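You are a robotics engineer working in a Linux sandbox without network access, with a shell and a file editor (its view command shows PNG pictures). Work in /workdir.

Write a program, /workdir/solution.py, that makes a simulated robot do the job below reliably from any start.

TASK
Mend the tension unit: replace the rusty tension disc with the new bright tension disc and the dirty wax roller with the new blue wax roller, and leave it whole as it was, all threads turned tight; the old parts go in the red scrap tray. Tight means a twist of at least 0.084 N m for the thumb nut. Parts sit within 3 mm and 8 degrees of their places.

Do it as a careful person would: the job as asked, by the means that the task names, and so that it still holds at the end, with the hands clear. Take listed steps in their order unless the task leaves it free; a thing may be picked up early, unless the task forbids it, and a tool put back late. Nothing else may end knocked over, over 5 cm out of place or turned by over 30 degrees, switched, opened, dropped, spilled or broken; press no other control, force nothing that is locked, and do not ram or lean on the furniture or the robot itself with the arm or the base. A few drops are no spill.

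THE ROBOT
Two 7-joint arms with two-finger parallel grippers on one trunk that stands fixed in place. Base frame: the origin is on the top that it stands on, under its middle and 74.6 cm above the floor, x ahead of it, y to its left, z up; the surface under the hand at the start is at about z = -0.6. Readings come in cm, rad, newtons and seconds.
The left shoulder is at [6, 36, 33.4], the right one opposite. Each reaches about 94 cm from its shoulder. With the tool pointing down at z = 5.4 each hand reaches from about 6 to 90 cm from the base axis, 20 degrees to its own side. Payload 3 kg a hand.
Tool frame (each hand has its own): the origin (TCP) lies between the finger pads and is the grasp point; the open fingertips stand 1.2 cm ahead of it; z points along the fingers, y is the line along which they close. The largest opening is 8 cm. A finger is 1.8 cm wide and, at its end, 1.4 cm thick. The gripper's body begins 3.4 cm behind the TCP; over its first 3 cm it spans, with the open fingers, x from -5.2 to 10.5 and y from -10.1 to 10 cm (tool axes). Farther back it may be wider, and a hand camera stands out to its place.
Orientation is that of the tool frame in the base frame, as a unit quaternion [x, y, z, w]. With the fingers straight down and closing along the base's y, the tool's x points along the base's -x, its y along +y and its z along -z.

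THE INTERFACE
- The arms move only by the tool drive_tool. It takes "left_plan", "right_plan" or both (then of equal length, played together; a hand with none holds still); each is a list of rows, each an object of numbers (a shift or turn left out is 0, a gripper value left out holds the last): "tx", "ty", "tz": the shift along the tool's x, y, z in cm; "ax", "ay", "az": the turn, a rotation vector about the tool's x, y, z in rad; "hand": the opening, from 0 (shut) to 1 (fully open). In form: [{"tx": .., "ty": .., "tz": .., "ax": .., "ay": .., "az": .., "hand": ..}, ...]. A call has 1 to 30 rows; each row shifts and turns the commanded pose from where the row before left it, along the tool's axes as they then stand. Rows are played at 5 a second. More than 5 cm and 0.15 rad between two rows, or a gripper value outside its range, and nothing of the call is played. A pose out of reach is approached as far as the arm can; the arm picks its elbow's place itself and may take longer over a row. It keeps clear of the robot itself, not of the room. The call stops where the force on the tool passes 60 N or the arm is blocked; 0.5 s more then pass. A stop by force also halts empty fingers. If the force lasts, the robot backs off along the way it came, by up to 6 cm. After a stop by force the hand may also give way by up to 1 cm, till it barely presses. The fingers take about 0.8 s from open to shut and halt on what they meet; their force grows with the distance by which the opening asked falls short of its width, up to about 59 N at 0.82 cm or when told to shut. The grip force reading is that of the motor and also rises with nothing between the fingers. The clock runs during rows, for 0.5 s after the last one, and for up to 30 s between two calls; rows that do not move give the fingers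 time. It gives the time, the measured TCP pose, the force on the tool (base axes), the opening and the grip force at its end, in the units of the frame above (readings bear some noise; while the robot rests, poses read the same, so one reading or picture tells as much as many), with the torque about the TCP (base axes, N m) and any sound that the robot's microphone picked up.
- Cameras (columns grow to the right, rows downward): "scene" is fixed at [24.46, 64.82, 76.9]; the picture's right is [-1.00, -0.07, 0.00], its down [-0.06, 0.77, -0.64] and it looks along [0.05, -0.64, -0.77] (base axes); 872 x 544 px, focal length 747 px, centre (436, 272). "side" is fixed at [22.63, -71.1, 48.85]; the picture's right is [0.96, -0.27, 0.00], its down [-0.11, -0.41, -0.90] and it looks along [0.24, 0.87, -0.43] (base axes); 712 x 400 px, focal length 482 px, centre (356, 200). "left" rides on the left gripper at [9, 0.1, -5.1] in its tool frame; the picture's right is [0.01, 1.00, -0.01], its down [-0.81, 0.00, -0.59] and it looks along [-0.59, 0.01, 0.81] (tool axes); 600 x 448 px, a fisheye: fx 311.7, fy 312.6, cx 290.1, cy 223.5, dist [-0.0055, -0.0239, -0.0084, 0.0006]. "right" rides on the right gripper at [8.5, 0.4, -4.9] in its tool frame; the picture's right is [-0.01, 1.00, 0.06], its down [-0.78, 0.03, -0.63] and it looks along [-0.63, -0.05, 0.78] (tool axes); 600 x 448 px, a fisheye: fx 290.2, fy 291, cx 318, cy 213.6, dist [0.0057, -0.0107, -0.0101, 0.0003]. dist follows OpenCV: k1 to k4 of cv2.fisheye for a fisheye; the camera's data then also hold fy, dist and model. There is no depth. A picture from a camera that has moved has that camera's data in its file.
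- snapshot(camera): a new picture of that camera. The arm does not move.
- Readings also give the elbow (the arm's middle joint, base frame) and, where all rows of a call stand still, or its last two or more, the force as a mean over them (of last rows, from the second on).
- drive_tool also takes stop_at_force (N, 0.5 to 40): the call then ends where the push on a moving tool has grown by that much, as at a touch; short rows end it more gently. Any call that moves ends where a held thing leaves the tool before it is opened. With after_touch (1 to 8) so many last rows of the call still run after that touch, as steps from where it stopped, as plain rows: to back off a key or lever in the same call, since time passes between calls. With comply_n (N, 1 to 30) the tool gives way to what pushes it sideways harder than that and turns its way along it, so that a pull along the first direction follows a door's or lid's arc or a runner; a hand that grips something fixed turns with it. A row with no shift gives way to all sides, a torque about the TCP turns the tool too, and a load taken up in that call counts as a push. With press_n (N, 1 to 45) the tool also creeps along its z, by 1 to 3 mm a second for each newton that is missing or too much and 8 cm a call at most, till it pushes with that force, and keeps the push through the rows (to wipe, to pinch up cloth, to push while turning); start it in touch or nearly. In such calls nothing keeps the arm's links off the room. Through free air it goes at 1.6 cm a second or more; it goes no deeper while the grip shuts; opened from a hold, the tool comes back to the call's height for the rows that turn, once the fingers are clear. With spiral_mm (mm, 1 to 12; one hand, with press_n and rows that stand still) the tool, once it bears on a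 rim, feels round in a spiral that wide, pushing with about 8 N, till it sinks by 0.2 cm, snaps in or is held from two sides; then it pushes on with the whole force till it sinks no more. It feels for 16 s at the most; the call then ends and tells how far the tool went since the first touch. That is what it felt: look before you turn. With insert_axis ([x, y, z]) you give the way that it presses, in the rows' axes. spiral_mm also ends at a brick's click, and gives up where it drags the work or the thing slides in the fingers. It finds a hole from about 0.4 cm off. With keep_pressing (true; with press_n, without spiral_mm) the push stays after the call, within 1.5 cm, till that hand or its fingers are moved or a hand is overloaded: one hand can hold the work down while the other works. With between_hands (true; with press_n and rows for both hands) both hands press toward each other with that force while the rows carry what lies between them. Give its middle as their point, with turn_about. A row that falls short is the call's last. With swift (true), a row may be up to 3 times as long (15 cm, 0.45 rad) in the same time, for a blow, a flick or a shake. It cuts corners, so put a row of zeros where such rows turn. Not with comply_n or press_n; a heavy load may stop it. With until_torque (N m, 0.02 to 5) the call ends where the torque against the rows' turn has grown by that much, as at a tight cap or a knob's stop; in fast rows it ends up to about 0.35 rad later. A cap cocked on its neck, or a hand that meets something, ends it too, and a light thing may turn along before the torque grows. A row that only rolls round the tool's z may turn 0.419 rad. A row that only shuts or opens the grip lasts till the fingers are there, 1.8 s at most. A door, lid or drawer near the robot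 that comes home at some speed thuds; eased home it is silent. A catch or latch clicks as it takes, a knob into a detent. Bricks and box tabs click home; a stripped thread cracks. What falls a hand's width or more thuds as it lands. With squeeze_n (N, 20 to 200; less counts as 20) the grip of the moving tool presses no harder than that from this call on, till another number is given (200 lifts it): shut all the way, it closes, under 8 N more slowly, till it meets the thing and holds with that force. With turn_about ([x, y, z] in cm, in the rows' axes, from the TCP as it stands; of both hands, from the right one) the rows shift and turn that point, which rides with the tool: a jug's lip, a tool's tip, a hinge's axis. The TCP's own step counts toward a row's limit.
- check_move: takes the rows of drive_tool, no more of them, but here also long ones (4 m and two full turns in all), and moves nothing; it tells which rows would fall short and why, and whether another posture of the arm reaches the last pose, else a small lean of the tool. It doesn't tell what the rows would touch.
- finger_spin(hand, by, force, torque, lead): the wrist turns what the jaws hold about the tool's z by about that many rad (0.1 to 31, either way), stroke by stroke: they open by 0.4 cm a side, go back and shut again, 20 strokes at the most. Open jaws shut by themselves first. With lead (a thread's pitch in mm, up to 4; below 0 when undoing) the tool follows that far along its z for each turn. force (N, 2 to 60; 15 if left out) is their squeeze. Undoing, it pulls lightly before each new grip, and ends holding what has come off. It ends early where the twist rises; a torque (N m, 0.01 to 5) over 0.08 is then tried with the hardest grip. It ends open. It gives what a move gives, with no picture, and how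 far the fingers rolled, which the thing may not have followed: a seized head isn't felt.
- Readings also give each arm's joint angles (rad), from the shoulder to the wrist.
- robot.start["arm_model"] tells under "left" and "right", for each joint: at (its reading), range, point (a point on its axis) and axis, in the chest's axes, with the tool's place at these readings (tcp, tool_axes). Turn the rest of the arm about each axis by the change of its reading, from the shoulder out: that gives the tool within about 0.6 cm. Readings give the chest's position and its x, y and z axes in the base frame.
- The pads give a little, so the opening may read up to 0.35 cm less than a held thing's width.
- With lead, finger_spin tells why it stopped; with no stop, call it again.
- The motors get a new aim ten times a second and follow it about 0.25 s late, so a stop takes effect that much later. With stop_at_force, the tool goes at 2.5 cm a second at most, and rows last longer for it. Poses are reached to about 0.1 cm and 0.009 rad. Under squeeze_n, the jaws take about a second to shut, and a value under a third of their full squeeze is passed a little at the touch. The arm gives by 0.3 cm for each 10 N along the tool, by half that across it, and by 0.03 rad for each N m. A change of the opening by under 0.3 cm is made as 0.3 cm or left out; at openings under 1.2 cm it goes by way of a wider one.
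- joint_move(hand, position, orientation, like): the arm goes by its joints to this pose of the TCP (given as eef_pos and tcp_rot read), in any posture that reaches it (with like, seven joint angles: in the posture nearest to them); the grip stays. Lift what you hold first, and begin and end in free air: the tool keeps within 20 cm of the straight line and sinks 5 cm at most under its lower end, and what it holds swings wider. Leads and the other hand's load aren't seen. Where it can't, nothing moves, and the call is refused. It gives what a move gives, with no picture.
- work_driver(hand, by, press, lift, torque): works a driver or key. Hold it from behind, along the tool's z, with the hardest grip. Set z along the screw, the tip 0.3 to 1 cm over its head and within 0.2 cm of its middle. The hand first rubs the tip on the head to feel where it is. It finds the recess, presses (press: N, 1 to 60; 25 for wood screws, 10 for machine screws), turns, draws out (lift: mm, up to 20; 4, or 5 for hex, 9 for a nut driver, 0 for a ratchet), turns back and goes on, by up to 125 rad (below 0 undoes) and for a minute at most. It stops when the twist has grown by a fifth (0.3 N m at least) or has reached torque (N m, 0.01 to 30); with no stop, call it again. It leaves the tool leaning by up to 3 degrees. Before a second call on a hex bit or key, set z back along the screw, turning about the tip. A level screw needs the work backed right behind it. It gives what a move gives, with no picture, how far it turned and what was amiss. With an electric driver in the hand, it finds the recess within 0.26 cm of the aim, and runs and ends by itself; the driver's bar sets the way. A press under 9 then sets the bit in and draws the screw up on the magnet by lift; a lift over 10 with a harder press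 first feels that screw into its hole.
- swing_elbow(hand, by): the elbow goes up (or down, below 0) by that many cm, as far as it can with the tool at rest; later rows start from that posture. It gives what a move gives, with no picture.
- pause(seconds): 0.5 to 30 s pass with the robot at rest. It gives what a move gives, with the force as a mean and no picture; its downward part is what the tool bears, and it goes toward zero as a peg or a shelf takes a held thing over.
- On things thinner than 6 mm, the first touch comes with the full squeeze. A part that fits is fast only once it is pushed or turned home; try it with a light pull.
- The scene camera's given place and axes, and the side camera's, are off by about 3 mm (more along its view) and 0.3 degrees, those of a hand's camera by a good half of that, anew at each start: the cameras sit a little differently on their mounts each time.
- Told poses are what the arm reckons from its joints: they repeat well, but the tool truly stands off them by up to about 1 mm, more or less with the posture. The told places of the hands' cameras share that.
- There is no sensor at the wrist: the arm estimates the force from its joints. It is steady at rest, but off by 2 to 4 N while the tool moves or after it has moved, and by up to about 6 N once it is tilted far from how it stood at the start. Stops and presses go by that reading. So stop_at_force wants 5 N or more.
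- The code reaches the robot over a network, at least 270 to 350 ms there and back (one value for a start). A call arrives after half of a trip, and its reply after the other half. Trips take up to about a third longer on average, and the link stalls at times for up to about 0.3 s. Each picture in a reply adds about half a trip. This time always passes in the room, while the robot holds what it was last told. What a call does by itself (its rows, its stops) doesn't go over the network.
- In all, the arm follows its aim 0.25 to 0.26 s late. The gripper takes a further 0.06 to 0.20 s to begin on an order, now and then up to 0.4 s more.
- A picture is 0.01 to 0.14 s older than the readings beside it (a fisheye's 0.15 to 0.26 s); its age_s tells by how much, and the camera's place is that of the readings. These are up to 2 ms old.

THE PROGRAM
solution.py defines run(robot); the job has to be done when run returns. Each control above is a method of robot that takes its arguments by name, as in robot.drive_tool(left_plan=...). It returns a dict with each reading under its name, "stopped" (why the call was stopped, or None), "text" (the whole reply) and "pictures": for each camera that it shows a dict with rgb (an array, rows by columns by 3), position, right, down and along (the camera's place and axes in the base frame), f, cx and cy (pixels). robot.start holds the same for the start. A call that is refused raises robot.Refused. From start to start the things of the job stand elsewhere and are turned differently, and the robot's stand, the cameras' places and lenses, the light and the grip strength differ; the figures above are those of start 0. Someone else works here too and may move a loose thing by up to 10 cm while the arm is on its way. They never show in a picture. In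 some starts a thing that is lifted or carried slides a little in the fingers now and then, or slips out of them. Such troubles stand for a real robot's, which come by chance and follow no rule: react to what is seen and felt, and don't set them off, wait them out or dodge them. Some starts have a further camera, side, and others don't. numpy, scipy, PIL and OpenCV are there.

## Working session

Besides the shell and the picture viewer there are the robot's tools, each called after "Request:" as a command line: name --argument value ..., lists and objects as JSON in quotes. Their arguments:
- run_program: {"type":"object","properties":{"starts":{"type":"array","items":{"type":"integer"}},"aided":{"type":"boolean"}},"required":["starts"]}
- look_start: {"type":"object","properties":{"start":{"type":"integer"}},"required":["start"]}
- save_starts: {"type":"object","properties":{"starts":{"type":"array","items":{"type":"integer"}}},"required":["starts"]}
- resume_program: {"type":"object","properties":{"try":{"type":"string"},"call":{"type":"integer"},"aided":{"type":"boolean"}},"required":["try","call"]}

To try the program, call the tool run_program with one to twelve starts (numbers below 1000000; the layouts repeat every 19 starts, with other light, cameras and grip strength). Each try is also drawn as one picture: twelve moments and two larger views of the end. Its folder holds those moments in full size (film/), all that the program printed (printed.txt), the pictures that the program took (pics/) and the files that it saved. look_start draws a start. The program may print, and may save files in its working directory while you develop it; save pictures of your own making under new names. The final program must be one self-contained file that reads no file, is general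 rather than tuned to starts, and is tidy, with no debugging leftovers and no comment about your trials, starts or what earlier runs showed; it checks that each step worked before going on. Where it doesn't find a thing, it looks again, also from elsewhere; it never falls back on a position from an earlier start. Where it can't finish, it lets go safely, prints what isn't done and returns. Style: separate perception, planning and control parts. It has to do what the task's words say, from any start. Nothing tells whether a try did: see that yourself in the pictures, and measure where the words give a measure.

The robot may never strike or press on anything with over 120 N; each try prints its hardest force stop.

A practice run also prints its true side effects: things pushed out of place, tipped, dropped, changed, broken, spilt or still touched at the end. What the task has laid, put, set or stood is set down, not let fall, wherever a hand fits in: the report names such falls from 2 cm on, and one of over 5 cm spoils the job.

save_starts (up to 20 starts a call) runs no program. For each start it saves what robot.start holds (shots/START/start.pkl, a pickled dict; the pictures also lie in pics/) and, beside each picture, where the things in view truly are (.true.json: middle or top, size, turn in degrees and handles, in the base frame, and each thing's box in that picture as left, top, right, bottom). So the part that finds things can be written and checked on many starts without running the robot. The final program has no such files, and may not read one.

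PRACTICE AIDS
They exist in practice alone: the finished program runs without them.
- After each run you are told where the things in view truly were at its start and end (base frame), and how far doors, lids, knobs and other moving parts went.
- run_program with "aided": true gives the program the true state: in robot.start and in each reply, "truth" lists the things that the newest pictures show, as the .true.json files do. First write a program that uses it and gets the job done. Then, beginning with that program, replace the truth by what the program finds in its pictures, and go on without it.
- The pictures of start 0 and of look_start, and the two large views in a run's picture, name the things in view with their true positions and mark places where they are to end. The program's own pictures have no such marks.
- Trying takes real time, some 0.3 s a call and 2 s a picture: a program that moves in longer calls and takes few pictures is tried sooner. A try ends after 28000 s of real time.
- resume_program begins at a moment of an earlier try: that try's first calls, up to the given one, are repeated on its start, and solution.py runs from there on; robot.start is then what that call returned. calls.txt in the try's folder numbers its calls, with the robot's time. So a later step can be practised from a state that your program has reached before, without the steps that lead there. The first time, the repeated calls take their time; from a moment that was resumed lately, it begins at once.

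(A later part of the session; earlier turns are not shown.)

```bash
cd /workdir && for r in runs/03[679]_*; do echo -n "$r: "; awk '/> remove retaining/{c=1} c&&/in_hand retaining/{print; exit}' $r/log.txt | sed -e 's/.*was//' -e 's/ax.*TRUE/TRUE/' | tr '\n' ' '; grep -h "snap'" $r/log.txt | sed -e "s/.*stop_at_force': //" -e 's/}.*//' | tr '\n' ' '; echo; done | grep TRUE | cut -c1-120; awk '/> remove retaining/{c=1} c{print; n++} n>12{exit}' runs/039_start59/log.txt | cut -c1-170
```

```text
runs/036_start21:  [0.11 0.   0.72] now P([ 0.11 -0.04  0.64] TRUE [0.02 0.03 0.7 ] t0 6.0 
runs/036_start29:  [-0.   0.   0.8] now P([-0.   -0.01  0.67] TRUE [-0.04 -0.02  0.83] t0 26 
runs/036_start41:  [0.03 0.   0.77] now P([0.03 0.   0.73] TRUE [ 0.02 -0.02  0.81] t0 319   979  . drive_tool r {'right
runs/036_start43:  [0.   0.   0.69] now P([ 0.   -0.01  0.74] TRUE [-0.03 -0.06  0.76] t0 14 
runs/036_start44:  [0.02 0.   0.8 ] now P([ 0.02 -0.01  0.76] TRUE [-0.03 -0.09  0.8 ] t0 353  1044  . drive_tool r {'ri
runs/036_start45:  [-0.02 -0.    0.7 ] now P([-0.02  0.03  0.62] TRUE [-0.01  0.03  0.81] t0 
runs/036_start46:  [-0.02  0.    0.7 ] now P([-0.02  0.02  0.69] TRUE [-0.07  0.01  0.78] t0 26 
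runs/036_start48:  [0.02 0.   0.8 ] now P([0.02 0.   0.7 ] TRUE [-0.02  0.04  0.87] t0 26 
runs/037_start30:  [ 0.01 -0.    0.72] now P([ 0.01 -0.02  0.61] TRUE [-0.03 -0.01  0.75] t0 26 
runs/037_start45:  [-0.02 -0.    0.67] now P([-0.02  0.08  0.68] TRUE [0.04 0.07 0.81] t0 14 
runs/037_start47:  [0.02 0.   0.73] now P([ 0.02 -0.01  0.74] TRUE [ 0.09 -0.05  0.84] t0 14 
runs/037_start48:  [0.02 0.   0.75] now P([ 0.02 -0.01  0.77] TRUE [ 0.01 -0.06  0.84] t0 26 
runs/037_start49:  [-0.03  0.    0.79] now P([-0.03  0.02  0.73] TRUE [-0.04 -0.11  0.78] t0 40 
runs/037_start51:  [0.07 0.   0.75] now P([0.07 0.02 0.75] TRUE [ 0.06 -0.01  0.77] t0 14 
runs/037_start52:  [ 0.05 -0.    0.71] now P([0.05 0.03 0.68] TRUE [-0.01 -0.01  0.78] t0 6.0 
runs/037_start54:  [0.01 0.   0.73] now P([ 0.01 -0.01  0.6 ] TRUE [0.03 0.07 0.72] t0 40 
runs/039_start49:  [0.09 0.   0.7 ] now P([0.09 0.03 0.62] TRUE [ 0.08 -0.14  0.71] t0 40 
runs/039_start50:  [0.15 0.   0.69] now P([ 0.15 -0.02  0.66] TRUE [ 0.12 -0.07  0.7 ] t0 40 
runs/039_start53:  [0.07 0.   0.7 ] now P([ 0.07 -0.06  0.63] TRUE [0.02 0.   0.82] t0 14 
runs/039_start55:  [0.03 0.   0.65] now P([0.03 0.04 0.61] TRUE [ 0.06 -0.03  0.74] t0 14 
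runs/039_start56:  [0.01 0.   0.66] now P([0.01 0.02 0.62] TRUE [0.02 0.01 0.7 ] t0 26 
runs/039_start57:  [-0.    0.    0.69] now P([-0.    0.03  0.68] TRUE [-0.04 -0.02  0.79] t0 14 
runs/039_start58:  [ 0.04 -0.    0.69] now P([ 0.04 -0.    0.54] TRUE [0.08 0.01 0.55] t0 14 
runs/039_start59:  [0.07 0.   0.65] now P([ 0.07 -0.01  0.57] TRUE [ 0.13 -0.05  0.69] t0 40 
runs/039_start60:  [0.08 0.   0.66] now P([0.08 0.   0.59] TRUE [0.06 0.06 0.64] t0 26 
runs/039_start61:  [0.08 0.   0.64] now P([0.08 0.04 0.57] TRUE [0.08 0.05 0.71] t0 14 
245   849 > remove retaining cap
246   849  > reach_for right retaining cap S([34.07  0.08  7.66] yaw0.79 z[0. 0.])
247   852   . drive_tool r {'right_plan': 5} [34.03, 0.05, 12.92] F [-0.2, 2.0, -1.7] Tz -0.01 w 4.33 q7 0.108  
248   854   . drive_tool r {'right_plan': 7, 'stop_at_force': 10} [34.08, 0.09, 10.46] F [0.7, 1.4, -0.7] Tz 0.0 w 4.33 q7 0.105  
249   860   . drive_tool r {'right_plan': 24, 'stop_at_force': 6.0} [34.12, 0.13, 7.58] F [1.3, 1.7, -0.1] Tz 0.09 w 4.33 q7 0.075  
249   860  = reach_for  P([34.07  0.08  6.93] ax[0. 0. 1.] q0.00 e0) TRUE [34.1, 0.0, 6.8] t0 y-92.0 @249
249   860  > take right retaining cap
250   862   . drive_tool r {'right_plan': 3, 'squeeze_n': 70} [34.1, 0.14, 7.59] F [0.7, 2.1, 0.0] Tz 0.05 w 2.81 q7 0.075  
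251   864   . drive_tool r {'right_plan': 8} [34.16, 0.11, 10.07] F [0.9, 0.7, -2.7] Tz -0.39 w 2.81 q7 0.089  {'heard': 'pop'}
252   866   . drive_tool r {'right_plan': 3} [34.11, 0.13, 12.93] F [0.7, 0.6, -0.6] Tz -0.27 w 2.81 q7 0.103  
252   866  > lay_aside right
253   866   = in_hand retaining cap was [0.07 0.   0.65] now P([ 0.07 -0.01  0.57] ax[-0.05 -0.   -1.  ] q0.77 e28) TRUE [ 0.13 -0.05  0.69] t0
255   869   . drive_tool r {'right_plan': 7} [22.97, -2.88, 12.98] F [1.9, 1.1, -1.5] Tz -0.08 w 2.81 q7 0.354  
```

```bash
cd /workdir && ls && wc -l src/*.py && cat src/g_job.py
```

```text
dev
pics
runs
shots
solution.py
src
start0
v
   80 src/a_head.py
  122 src/b_view.py
  243 src/c_shape.py
  394 src/d_scene.py
  313 src/e_plan.py
  140 src/f_arm.py
  532 src/g_job.py
 1824 total
# ------------------------------------------------------------------------------------------
# The job
# ------------------------------------------------------------------------------------------

SURVEY_HEIGHT, CLEAR_HEIGHT = 28.0, 36.0
SURVEY_LINES = {"left": (48.0, 22.0), "right": (-18.0, 8.0)}
REST = {"left": (36.0, 58.0, CLEAR_HEIGHT), "right": (36.0, -45.0, CLEAR_HEIGHT)}
THREAD_LEAD = 1.2        # mm a turn
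TIGHTENING_TWIST = 0.35  # N m; it has to overcome the drag of the last part turn as well
SQUEEZE = {NUT: 40, CAP: 70}
# In the order of choice: the kind of grasp, the slack between the open fingers, and the least room round the hand.
GRASP_CHOICES = ((rim_grasps, 1.4, 0.25), (rim_grasps, 0.7, 0.2), (face_grasps, 1.0, 0.0), (rim_grasps, 0.7, -0.8),
                 (face_grasps, 0.7, -0.8))


class Crew:
    """Gets both arms about. The right one works at the unit; the left helps where the right doesn't reach."""

    def __init__(self, robot):
        self.arms = self.worker, self.helper = [Arm(robot, hand) for hand in HANDS]
        self.bench = Bench({arm.hand: arm.limb.shoulder for arm in self.arms})

    def other(self, arm):
        return self.helper if arm is self.worker else self.worker

    def arms_for(self, point):
        """Both arms, the one better placed for a point first."""
        return self.arms if gap(point, self.worker.limb.shoulder) < 73 else self.arms[::-1]

    def route(self, arm, goal):
        return route(arm.limb, self.bench, arm.stance, arm.roll, goal)

    def fly(self, arm, waypoints, opening=None):
        """Moves an arm high over the table; where it gets stuck on the way, frees it upward."""
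        try:
            arm.move(*waypoints, opening=opening)
        except Blocked:
            if arm.stance.tcp[2] > cruise_height(self.bench) - 1:
                radius, bearing = arm.limb.polar(arm.stance.tcp)
                above = at_height(arm.limb.shoulder + np.clip(radius, 36, 65) * heading(bearing), CLEAR_HEIGHT)
                arm.unwind(Stance(above, downward(bearing)))
            raise

    def rest(self, arm):
        goal = Stance(np.array(REST[arm.hand]), downward(0.0))
        if np.linalg.norm(arm.stance.tcp - goal.tcp) > 2:
            self.fly(arm, self.route(arm, goal) if self.bench.plate else [arm.stance.at_least(CLEAR_HEIGHT), goal])

    def travel(self, arm, goal, opening=None):
        """Takes an arm to the cruising height over a goal, with the other arm out of its way."""
        self.rest(self.other(arm))
        self.fly(arm, self.route(arm, goal), None if arm.part else opening)

    def rise(self, arm):
        arm.move(arm.stance.backed(1.5), arm.stance.backed(1.5).at_least(cruise_height(self.bench)), step=2.0)

    def first_in_reach(self, arm, stances):
        for stance in stances[:3] + stances[3:60:3]:
            self.rest(self.other(arm))
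            if arm.reaches(self.route(arm, stance) + [stance]):
                return stance
        return None

    def look_from(self, arms, stances_of):
        """A view by the first of some arms that reaches one of its stances, or None."""
        for arm in arms:
            stance = self.first_in_reach(arm, stances_of(arm))
            if stance is not None:
                self.travel(arm, stance, 8.0)
                return arm.look()
        return None

    def overlook(self, point, rise=0.0, arms=None):
        z = cruise_height(self.bench) + rise
        return self.look_from(arms or self.arms_for(point), lambda arm: overlooks(arm.limb, self.bench, point, z))

    def side_look(self, point, turn=0.0):
        return self.look_from(self.arms_for(point),
                              lambda arm: side_looks(arm.limb, self.bench, point, arm.stance.yaw, turn))

    def survey(self, offset):
        """Views of the whole table from high up, by both hands."""
        views = []
        for arm in (self.helper, self.worker):
            self.rest(arm)
            for y in SURVEY_LINES[arm.hand]:
                tcp = np.array([38.0, y, SURVEY_HEIGHT]) + offset * np.array([1.0, 0.5, 1.0])
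                self.travel(arm, Stance(tcp, downward(0.0, LOOK_PITCH)), 8.0)
                views.append(arm.look())
        return views


class Finder(Crew):
    """Finds things, and keeps the bench up to date with them."""

    def map_bench(self):
        bench = self.bench
        for offset in (0.0, 4.0, 8.0):
            views = self.survey(offset)
            plate, tray = find_plate(views, bench), find_tray(views, bench)
            if plate and tray:
                break
        else:
            raise Failed("the unit or the scrap tray is not to be seen")
        bench.plate, bench.tray = plate, tray
        bench.board, bench.leaflet = find_furniture(views, bench)
        for part in (NEW_DISC, NEW_ROLLER):
            for place in likely_places(part, views, bench)[:1]:
                bench.parts[part] = Pose(place)

    def views_round(self, point, looks):
        """Close views of a point by the working hand; each look is a turn, a step ahead and a height."""
        views = []
        for turn, ahead, height in looks:
            yaw = self.worker.limb.polar(point)[1] + turn
            self.travel(self.worker, Stance(point + ahead * heading(yaw) + UP * height, downward(yaw)), 8.0)
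            views.append(self.worker.look())
        return views

    def height_by_touch(self, top):
        """How much higher than seen a top is felt to be."""
        arm = self.worker
        arm.shut(20)
        arm.move(Stance(top + UP * (FINGERTIP + 1.0), arm.stance.axes))
        if not arm.creep(arm.stance.raised(-2.0), 0.1):
            raise Mishap("the nut is not where it was seen")
        error = float(np.clip(arm.stance.tcp[2] - FINGERTIP - top[2], -0.5, 0.5))
        arm.move(arm.stance.raised(1.5))
        return error

    def measure_unit(self):
        """Finds both posts exactly, and on the way how the working hand's camera truly sits."""
        bench, mount = self.bench, self.worker.mount
        for rise in (3.0, 8.0):
            view = self.overlook(bench.plate.middle, rise)
            nut, cap = (view and top_part(part, view, bench) for part in (NUT, CAP))
            if nut and cap:
                break
        else:
            raise Failed("the nut or the cap is not to be seen on the unit")
        cap_views = self.views_round(cap.middle, ((-0.6, 4, 8), (-0.6, 0, 5.5), (0.6, 0, 5.5)))
        nut_views = self.views_round(nut.middle, ((1.6, 0, 4), (-1.3, 0, 4), (0, 4, 8), (0, 0, 4)))
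        stud, miss = calibrate_on_stud(nut_views, nut)
        cap = fit(CAP, cap, cap_views, 0.4, size=0.03)
        nut = fit(NUT, Pose(stud - UP * NUT.height / 2, scale=gap(stud, cap.middle) / POST_SPACING), nut_views, 0.1)
        if miss > 3 or min(nut.score, cap.score) < LIKELY or abs(cap.scale - nut.scale) > 0.04:
            raise Mishap("the views of the unit don't agree")
        error = self.height_by_touch(nut.middle + UP * NUT.half_height(nut))
        mount.shift = mount.shift - UP * error
        bench.set_posts(stud + UP * error, cap.middle)
        bench.fitted = {NUT, WEIGHT, OLD_DISC, CAP, OLD_ROLLER}
        bench.parts.update({part: bench.seat(part) for part in bench.fitted})

    def see_tray(self):
        """Finds the tray anew, as it may have been moved."""
        for rise, offset in ((8.0, None), (18.0, None), (None, 0.0), (None, 8.0)):
            views = [self.overlook(self.bench.tray.middle, rise)] if rise else self.survey(offset)
            tray = all(views) and find_tray(views, self.bench)
            if tray:
                self.bench.tray = tray
                return
        raise Failed("the scrap tray is not to be found")

    def inspect(self, part, place):
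        """Looks closely for a loose part near a place; gives its pose and the views of it, or None."""
        bench, first = self.bench, self.overlook(place)
        for pose in candidates(part, first, bench, place)[:2] if first else []:
            above = self.overlook(pose.middle) if gap(pose.middle, place) > 3 else first
            views = [view for view in (above or first, self.side_look(pose.middle)) if view]
            seen = pose_at(part, views, bench, pose.middle)
            if seen.evidence > part.proof and seen.score > LIKELY:
                return at_rest(part, seen, bench), views
            if pose.evidence > 2 * part.proof and np.sin(pose.tilt) < 0.3:    # plain from above, hidden from the side
                return at_rest(part, pose, bench), views[:1]
        return None

    def inspect_post(self, part, least=SEATED):
        """Looks for a part on its post; gives its pose if that has some least score, or None."""
        looks = [self.side_look(self.bench.post(part), turn) for turn in (0.0, 1.3)]
        views = [view for view in looks if view]
        pose = pose_on_post(part, views, self.bench) if views else None
        return at_rest(part, pose, self.bench) if pose and pose.score > least else None

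    def places_to_try(self, part):
        if part in self.bench.parts:
            self.bench.last_place[part] = self.bench.parts.pop(part).middle
        if part in self.bench.last_place:
            yield from [self.bench.last_place[part]] * 2
        for offset in (0.0, 8.0):
            places = likely_places(part, self.survey(offset), self.bench)
            yield from [place for place in places if not self.bench.has_double(part, place)][:3]
            yield self.bench.post(part)

    def locate(self, part):
        """Finds a part wherever it is; gives its pose and the views of it."""
        for place in self.places_to_try(part):
            pose, views = self.inspect(part, place) or (None, [])
            if pose is None and self.bench.is_at_post(part, place):
                pose = self.inspect_post(part, SURE if part is NEW_DISC else SEATED)    # the bed disc is bright too
            if pose is not None:
                self.bench.parts[part] = pose
                return pose, views
        raise Failed(f"the {part.name} is not to be found")

    def check_seat(self, part):
        """Makes sure that a part sits in its place on the unit."""
        pose, seat = self.inspect_post(part), self.bench.seat(part)
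        if pose is None or abs(pose.middle[2] - seat.middle[2]) > 0.3 or pose.tilt > 0.12:
            raise Mishap(f"the {part.name} does not sit in its place")
        self.bench.fitted.add(part)
        self.bench.parts[part] = seat


class Handler(Finder):
    """Takes parts, holds them and puts them down."""

    def pick(self, part):
        """Takes a part from wherever it is; gives the arm that holds it."""
        for arm in self.arms:
            if arm.part is part:
                return arm
        pose, views = (self.bench.seat(part), []) if part in self.bench.fitted else self.locate(part)
        cover = self.bench.cover(part)
        if cover:
            self.lay_aside(self.pick(cover))
            raise Mishap(f"the {part.name} lay under the {cover.name}")
        for ways, slack, least in GRASP_CHOICES:
            for arm in self.arms_for(pose.middle):
                grasp = self.first_in_reach(arm, grasps(arm.limb, self.bench, part, pose, ways, slack, least))
                if grasp is not None:
                    self.take(arm, part, self.reach_for(arm, part, pose, views, grasp, slack))
                    return arm
        self.bench.barred.clear()
        raise Mishap(f"no hand gets at the {part.name}")

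    def reach_for(self, arm, part, pose, views, grasp, slack):
        """Brings the open fingers round a part, with a last look on the way; gives the part's pose."""
        near = grasp.backed(2.8)
        self.travel(arm, near, part.width(grasp.local(pose)) + slack)
        if arm.creep(near, 0.4, 10) > 0.5:
            self.bench.barred.append(grasp)
            raise Mishap(f"something is in the way to the {part.name}")
        if views:
            view = arm.look()
            seen = refit(part, pose, [view], 0.25)
            if seen.score > LIKELY:
                seen = at_rest(part, refit(part, seen, [view] + [v for v in views if v.mount is arm.mount]), self.bench)
                grasp, pose = grasp.shifted(seen.middle - pose.middle), seen
            elif all(gap(pose.middle, place) > 0.5 for place in self.bench.missed):    # found twice, it is only hidden
                self.bench.missed.append(pose.middle)
                raise Mishap(f"the {part.name} is not to be seen where it was")
        if arm.creep(grasp, 0.12) > 0.45:
            self.bench.barred.append(grasp)
            raise Mishap(f"the fingers don't get round the {part.name}")
        return pose

    def take(self, arm, part, pose):
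        """Grips the part between the open fingers and brings it up to the cruising height."""
        bench, at_post = self.bench, self.bench.is_at_post(part, pose.middle)
        on_disc = part in bench.fitted and part in (WEIGHT, OLD_DISC)
        bench.fitted.discard(part)
        held = arm.stance.local(pose)
        if at_post and part is NUT:
            self.unscrew(arm)
        if at_post:
            bench.parts.pop(part)
        arm.grip(part, held, SQUEEZE.get(part, 30))
        bench.parts.pop(part, None)
        if on_disc:
            self.loosen(arm)
        if at_post:
            self.draw_off(arm)
        else:
            if bench.parts_at(pose.middle):
                arm.creep(tipped(part, held, arm.stance), force=15)
            self.rise(arm)

    def unscrew(self, arm):
        for _ in range(6):
            if "come off" in arm.spin(by=-25, force=25, lead=-THREAD_LEAD):
                return
        raise Mishap("the thumb nut does not come off")

    def loosen(self, arm):
        """Lifts the held part a little way up the stud, and wiggles it as long as a disc clings to it."""
        arm.move(arm.stance.raised(1.6), step=0.4)
        for _ in range(6):
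            if not is_followed(arm.part, arm.look(), self.bench):
                return
            arm.wiggle()

    def draw_off(self, arm):
        """Draws the held part straight up along its post."""
        arm.move(arm.stance.at_least(self.bench.post(arm.part)[2] + 2.8), step=0.4)
        arm.move(arm.stance.at_least(cruise_height(self.bench)))

    def see_hold(self, arm):
        """Looks how the part sits in the fingers now; gives the view, and whether the part was made out."""
        view = arm.look()
        pose = pose_in_hand(arm.part, arm.stance.world(arm.held), view)
        if pose.score > LIKELY:
            arm.held = arm.stance.local(pose)
        return view, pose.score > LIKELY

    def let_go(self, arm):
        """Opens the fingers a little and draws the hand back; a part that clings to them is put down again."""
        part, down, opening = arm.part, arm.stance, arm.opening + 1.1
        self.bench.parts[part] = replace(down.world(arm.held), score=SURE)
        for _ in range(8):
            arm.open_to(opening)
            arm.move(down.backed(2.5), step=1.5)
            if pose_on_finger(part, arm.held, arm.look()).score < SURE:
                break
            arm.creep(down, 0.2)
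            arm.shut(20)
        else:
            arm.open_to(opening)
        self.rise(arm)

    def set_down(self, arm, spots, ground):
        """Lays the held part on one of some spots, if a look shows the bare ground's colour there."""
        part = arm.part
        self.see_hold(arm)
        stance = self.first_in_reach(arm, lowerings(arm.limb, self.bench, part, arm.held, spots))
        if stance is None:
            raise Mishap(f"there is no room to put the {part.name} down")
        spot = stance.world(arm.held).middle
        spot = at_height(spot, self.bench.ground(spot))
        self.travel(arm, stance)
        view, _ = self.see_hold(arm)
        if view.sees(footprint(part, spot)).mean() < 0.7:
            view = self.overlook(spot, arms=[arm]) or view
            self.travel(arm, stance)
        if not is_bare(view, footprint(part, spot), ground):
            self.bench.shunned.append(spot)
            raise Mishap(f"the spot for the {part.name} is taken")
        stance = lowering(part, arm.held, stance.axes, spot)
        arm.move(stance.raised(3.5))
        if arm.creep(stance.raised(0.7), 0.25) > 0.3:
            self.bench.shunned.append(spot)
            raise Mishap(f"the {part.name} met something on the way down")
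        arm.creep(stance.raised(-1.0), 0.12)
        self.let_go(arm)

    def lay_aside(self, arm):
        self.set_down(arm, free_spots(self.bench, arm.part, [arm.limb, self.worker.limb]), GREY)

    def hand_over(self, giver):
        """Passes the held part to the other hand, which takes it by its other end."""
        taker, part = self.other(giver), giver.part
        self.travel(giver, handover_stance(giver.limb))
        self.see_hold(giver)
        pose = giver.stance.world(giver.held)
        grasp = takeover_stance(part, giver.held, giver.stance)
        if not taker.reaches([grasp.backed(6.0)]):
            self.lay_aside(giver)
            raise Mishap(f"the other hand does not get at the {part.name}")
        taker.move(grasp.backed(6.0), opening=giver.opening + 2.0)
        taker.move(grasp.backed(2.8))
        seen = refit(part, pose, [taker.look()], 0.25)
        if seen.score > LIKELY:
            grasp, pose = grasp.shifted(seen.middle - pose.middle), seen
        try:
            taker.creep(grasp, 0.3, force=10)
            taker.grip(part, taker.stance.local(pose), SQUEEZE.get(part, 30))
            giver.open_to(giver.opening + 2.0)
        finally:
            taker.move(taker.stance.backed(10.0))

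    def fetch(self, part, any_way_up=False):
        """Gets a part into the working hand."""
        for _ in range(5):
            arm = self.pick(part)
            if is_upside_down(part, arm.held) and not any_way_up:
                self.hand_over(arm)
            elif arm is self.helper:
                self.lay_aside(arm)
            else:
                return
        raise Mishap(f"the {part.name} does not come to lie the right way up")

    def line_up(self, arm, stance):
        """Brings the held part just over its post; gives the stance that seats it, or None if it is held badly."""
        part, entry = arm.part, self.bench.entry(arm.part)
        for _ in range(3):
            arm.move(stance.raised(entry + 1.2), step=1.0)
            if not (self.see_hold(arm)[1] and is_handy(part, arm.held)):
                return None
            stance = squared(arm.held, stance.axes, self.bench.seat(part))
            if gap(stance.tcp, arm.stance.tcp) < 0.25:
                break
        arm.move(stance.raised(entry + 0.5), step=0.3)
        return stance

    def enter(self, arm, mouth, spiral):
        """Lowers the held part past the stance in which it meets its post's end; gives whether it went on."""
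        arm.creep(mouth.raised(-0.7), 0.15)
        if arm.part is NUT or arm.stance.tcp[2] > mouth.tcp[2] - 0.5:
            arm.press(8, spiral_mm=spiral)
        return self.start_thread(arm) if arm.part is NUT else arm.stance.tcp[2] < mouth.tcp[2] - 0.5

    def start_thread(self, arm):
        """Turns the held nut till a light pull shows that its thread has caught; gives whether it did."""
        for turn in (0.15, 0.25, 0.25):
            stance = arm.stance
            arm.drive([{"az": turn}] * 6, press_n=5)
            if arm.creep(arm.stance.raised(0.8), 0.08, 11) > 0.5:
                return True
            arm.move(stance.raised(0.3), step=0.2)
        return False

    def thread_on(self, part):
        """Fetches a part and starts it on its post; gives the stance that seats it."""
        arm = self.worker
        self.fetch(part)
        handy = self.see_hold(arm)[1] and is_handy(part, arm.held)
        stance = self.first_in_reach(arm, seatings(arm.limb, self.bench, part, arm.held)) if handy else None
        if stance:
            self.travel(arm, stance)
        for spiral in (2, 3, 5):
            stance = stance and self.line_up(arm, stance)
            if stance and self.enter(arm, stance.raised(self.bench.entry(part)), spiral):
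                return stance
        self.draw_off(arm)
        self.lay_aside(arm)
        raise Mishap(f"the {part.name} did not go on its post as it was held")


class Job(Handler):
    """The steps of the repair."""

    def remove(self, part):
        self.lay_aside(self.pick(part))

    def scrap(self, part):
        self.fetch(part, any_way_up=True)
        self.see_tray()
        self.set_down(self.worker, tray_spots(self.bench), RED)

    def check_scrap(self, part):
        """Makes sure that an old part still lies in the tray."""
        self.see_tray()
        if self.bench.tray.beside(self.locate(part)[0].middle) > -1.5:
            self.scrap(part)
            raise Mishap(f"the {part.name} did not lie in the tray")

    def install(self, part):
        arm, home = self.worker, self.thread_on(part)
        if arm.creep(home.raised(-0.4), 0.25) > 0.75:
            arm.press(8, spiral_mm=2)
        self.let_go(arm)
        self.check_seat(part)

    def install_cap(self):
        arm, home = self.worker, self.thread_on(CAP)
        for force in (TOUCH, 14, 26, 40):
            if not arm.snapped:
                arm.creep(arm.stance.raised(home.tcp[2] - arm.stance.tcp[2] - 0.4 - GIVE * force), 0.15, force)
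        if not arm.snapped:
            arm.press(45)
        self.let_go(arm)
        if not arm.snapped:
            raise Mishap("the retaining cap did not snap home")
        self.check_seat(CAP)

    def install_nut(self):
        arm, home = self.worker, self.thread_on(NUT)
        self.bench.parts[NUT], arm.part = self.bench.seat(NUT), None
        tight = any("twist" in arm.spin(by=25, force=20, lead=THREAD_LEAD, torque=TIGHTENING_TWIST)
                    for _ in range(6) if arm.stance.tcp[2] > home.tcp[2] - 0.5)
        tight = tight and "twist" in arm.spin(by=3, force=40, lead=THREAD_LEAD, torque=TIGHTENING_TWIST)
        arm.open_to(2 * NUT.radius + 1.2)
        self.rise(arm)
        if not tight:
            raise Mishap("the thumb nut did not get tight")
        self.check_seat(NUT)

    def attempt(self, step, *arguments, tries=10):
        """Does a step, and does it again from where things then are if something goes wrong."""
        for _ in range(tries):
            try:
                return step(*arguments)
            except (Mishap, self.worker.robot.Refused) as mishap:
                print(f"Trying again: {mishap}.")
                reason = mishap
                if isinstance(mishap, Slipped):
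                    self.bench.parts[mishap.part] = mishap.pose
        raise Failed(reason)

    def clear_hand(self, arm):
        """Puts down what a hand still holds, and takes the hand away from the work."""
        if arm.part:
            try:
                self.lay_aside(arm)
            except Mishap:
                if arm.part:
                    arm.creep(arm.stance.raised(self.bench.table - arm.stance.tcp[2]), 0.25)
                    self.let_go(arm)
        self.rest(arm)

    def run(self):
        steps = [("find the unit and the tray", self.map_bench),
                 ("measure the unit", self.measure_unit),
                 ("take the thumb nut off", self.remove, NUT),
                 ("take the weight off", self.remove, WEIGHT),
                 ("scrap the rusty disc", self.scrap, OLD_DISC),
                 ("fit the new disc", self.install, NEW_DISC),
                 ("put the weight back", self.install, WEIGHT),
                 ("screw the thumb nut tight", self.install_nut),
                 ("take the cap off", self.remove, CAP),
                 ("scrap the dirty roller", self.scrap, OLD_ROLLER),
                 ("fit the new roller", self.install, NEW_ROLLER),
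                 ("press the cap back on", self.install_cap),
                 ("check that the rusty disc is in the tray", self.check_scrap, OLD_DISC),
                 ("check that the dirty roller is in the tray", self.check_scrap, OLD_ROLLER)]
        try:
            while steps:
                self.attempt(*steps[0][1:])
                steps.pop(0)
            print("The tension unit is mended.")
        except Failed as failure:
            print(f"Stopped, as {failure}. Not done: {'; '.join(step[0] for step in steps)}.")
        finally:
            for arm in self.arms:
                try:
                    self.attempt(self.clear_hand, arm, tries=3)
                except Failed as failure:
                    print(f"The {arm.hand} hand is not clear, as {failure}.")


def run(robot):
    Job(robot).run()
```

```bash
cd /workdir && cat src/f_arm.py src/a_head.py
```

```text
# ------------------------------------------------------------------------------------------
# Control
# ------------------------------------------------------------------------------------------

TOUCH = 6.0    # N; a push that has grown by this much counts as a touch
GIVE = 0.04    # how far the arm and the work give for each newton


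class Arm:
    """Moves one arm, works its fingers and takes its camera's pictures."""

    def __init__(self, robot, hand):
        self.robot, self.hand = robot, hand
        self.part = self.held = None    # what the fingers hold, and its pose in the tool's frame
        self.snapped = False            # whether the last sound of the cap was that of its going home
        self._read(robot.start)
        self.mount = Mount(robot.start["pictures"][hand], self.stance.tcp, self.stance.axes)
        model = robot.start["arm_model"][hand]
        shoulder = robot.start["chest position"] + np.array(model["point"][1]) @ robot.start["chest axes"]
        self.sense = np.sign(np.dot(model["axis"][6], model["tool_axes"][2]))    # the arms mirror each other
        self.limb = Limb(shoulder, tuple(sorted(self.sense * np.array(model["range"][6]))), self.mount.place)
        self.easy_joints = self.joints

    def _read(self, reply):
        self.stance = Stance(np.array(reply[self.hand + "_eef_pos"], float),
                             Rotation.from_quat(reply[self.hand + "_tcp_rot"]).as_matrix())
        self.opening = reply[self.hand + "_gripper_width"]
        self.joints = [float(angle) for angle in reply[self.hand + "_joint angles"]]
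        sounds = str(reply.get("heard"))
        if "snap" in sounds or "pop" in sounds:
            self.snapped = sounds.rfind("snap") > sounds.rfind("pop")
        return reply

    @property
    def roll(self):
        reading = self.sense * self.joints[6]
        return reading + wrapped(self.limb.roll(self.stance) - reading)

    def _rows(self, stances):
        rows = []
        for start, goal in zip([self.stance] + stances, stances):
            step = [*start.axes.T @ (goal.tcp - start.tcp), *Rotation.from_matrix(start.axes.T @ goal.axes).as_rotvec()]
            rows.append(dict(zip(("tx", "ty", "tz", "ax", "ay", "az"), map(float, step))))
        return rows

    def drive(self, rows, **options):
        """Plays rows; gives why they were stopped, or None."""
        for first in range(0, len(rows), 30):
            plan = {self.hand + "_plan": rows[first:first + 30]}
            stopped = self._read(self.robot.drive_tool(**plan, **options))["stopped"]
            if stopped:
                self._read(self.robot.pause(seconds=0.5))
            self._check_hold(stopped)
            if stopped:
                return stopped
        return None

    def _check_hold(self, stopped):
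        """If the part has left the fingers, opens them again, as they may have shut on a post."""
        if self.part and (self.opening < 0.7 * self.part.width(self.held) or "left the tool" in str(stopped)):
            slip = Slipped(self.part, self.stance.world(self.held))
            self.open_to(self.part.width(self.held) + 1.1)
            raise slip

    def reaches(self, waypoints):
        """Whether the robot finds all of a way through waypoints in reach."""
        rows = self._rows(path(self.limb, [self.stance] + waypoints, self.roll, 14.0, 0.8))
        try:
            return "fall short" not in self.robot.check_move(**{self.hand + "_plan": rows})["text"]
        except self.robot.Refused:
            return False

    def move(self, *waypoints, step=4.0, opening=None):
        """Goes through waypoints in free air."""
        rows = self._rows(path(self.limb, [self.stance, *waypoints], self.roll, min(step, 2.5) if self.part else step))
        if opening is not None:
            rows[-1]["hand"] = opening / 8
        stopped = self.drive(rows + [{}])
        goal = waypoints[-1]
        if stopped or np.linalg.norm(self.stance.tcp - goal.tcp) > 1.2 or np.abs(self.stance.axes - goal.axes).max() > 0.1:
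            raise Blocked(f"the {self.hand} hand did not get where it was sent")

    def creep(self, goal, step=0.5, force=TOUCH):
        """Goes toward a goal till it touches something; gives how far it stayed short."""
        rows = self._rows(path(self.limb, [self.stance, goal], self.roll, step, 0.05))
        stopped = self.drive(rows, stop_at_force=force)
        short = float(np.linalg.norm(goal.tcp - self.stance.tcp))
        if short > 0.3 and not stopped:
            self._ease(self.stance.tcp - goal.tcp)
        return short

    def _ease(self, shift):
        """Takes a push off by moving the arm's aim back."""
        self.drive(self._rows([self.stance.shifted(shift * share) for share in (0.25, 0.5, 0.75, 1.0)]))

    def press(self, force, **options):
        """Pushes straight down with a force, and takes the push off again."""
        axis = [float(v) for v in self.stance.axes.T @ -UP]
        if not self.drive([{}] * 5, press_n=force, insert_axis=axis, **options):
            self._ease(UP * GIVE * force)

    def wiggle(self):
        """Moves and tips the held part a little to all four sides."""
        start, signs = self.stance, [1] * 3 + [-1] * 6 + [1] * 3
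        steps = (("tx", 0.17), ("ty", 0.17), ("ax", 0.055), ("ay", 0.055))
        self.drive([{key: step * sign} for key, step in steps for sign in signs], turn_about=self.held.middle.tolist())
        self.move(start, step=0.2)

    def unwind(self, goal):
        """Goes to a goal by the joints, into an easy posture."""
        self._read(self.robot.joint_move(hand=self.hand, position=goal.tcp.tolist(), like=self.easy_joints,
                                         orientation=Rotation.from_matrix(goal.axes).as_quat().tolist()))

    def open_to(self, opening):
        self.part = None
        self.drive([{"hand": min(opening / 8, 1.0)}, {}])

    def shut(self, squeeze):
        self.drive([{"hand": 0.0}, {}, {}], squeeze_n=squeeze)

    def grip(self, part, held, squeeze):
        """Closes on a part that is expected at a pose in the tool's frame."""
        opening = self.opening
        self.shut(squeeze)
        if abs(self.opening + 0.1 - part.width(held)) > 0.45:
            self.open_to(max(opening, self.opening + 0.6))
            raise Mishap(f"the fingers did not close on the {part.name}")
        self.part, self.held = part, replace(held, middle=held.middle * [1, 0, 1])

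    def spin(self, **options):
        """Turns what is between the fingers, stroke by stroke; gives why that ended."""
        return self._read(self.robot.finger_spin(hand=self.hand, **options))["stopped"] or ""

    def look(self):
        picture = self.robot.snapshot(camera=self.hand)["pictures"][self.hand]
        view = View(picture, self.mount, self.opening, self.part is not None)
        self.stance = Stance(view.tcp, view.axes)
        return view


"""Mends the tension unit: swaps the tension disc and the wax roller, and scraps the old ones.

Lengths are in cm and angles in rad, in the robot's base frame unless a name says otherwise.
The file has four parts: perception, planning, control, and the job that ties them together.
"""
from dataclasses import dataclass, field, replace

import cv2
import numpy as np
from scipy import ndimage
from scipy.optimize import least_squares
from scipy.spatial.transform import Rotation

UP = np.array([0.0, 0.0, 1.0])
HANDS = ("right", "left")


class Failed(Exception):
    """A step did not work, even after trying again."""


class Mishap(Exception):
    """Something went otherwise than planned; the step can be tried again."""


class Blocked(Mishap):
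    """A hand did not get where it was sent."""


class Slipped(Mishap):
    """A part left the fingers, at about a known pose."""

    def __init__(self, part, pose):
        super().__init__(f"the {part.name} slipped out of the fingers")
        self.part, self.pose = part, pose


def unit(v):
    return v / np.linalg.norm(v, axis=-1, keepdims=True)


def turned(rotvec):
    return Rotation.from_rotvec(rotvec).as_matrix()


def heading(yaw):
    return np.array([np.cos(yaw), np.sin(yaw), 0.0])


def at_height(point, z):
    return np.array([point[0], point[1], z], float)


def gap(a, b):
    """Level distance between two points."""
    return float(np.hypot(a[0] - b[0], a[1] - b[1]))


def wrapped(angle, period=2 * np.pi):
    return (angle + period / 2) % period - period / 2


def angle_between(a, b):
    return float(np.arccos(np.clip(a @ b, -1, 1)))


def swing(a, b):
    """The shortest rotation that takes direction a to direction b."""
    axis = np.cross(a, b)
    size = np.linalg.norm(axis)
    if size < 1e-9:
        return np.eye(3) if a @ b > 0 else turned(np.pi * unit(np.cross(a, [0.6, 0.8, 0.0])))
    return turned(axis / size * np.arctan2(size, a @ b))


def downward(yaw, pitch=0.0):
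    """Tool axes with the fingers down and the camera looking along the heading yaw."""
    return turned(UP * yaw) @ turned([0.0, -pitch, 0.0]) @ np.diag([-1.0, 1.0, -1.0])
```

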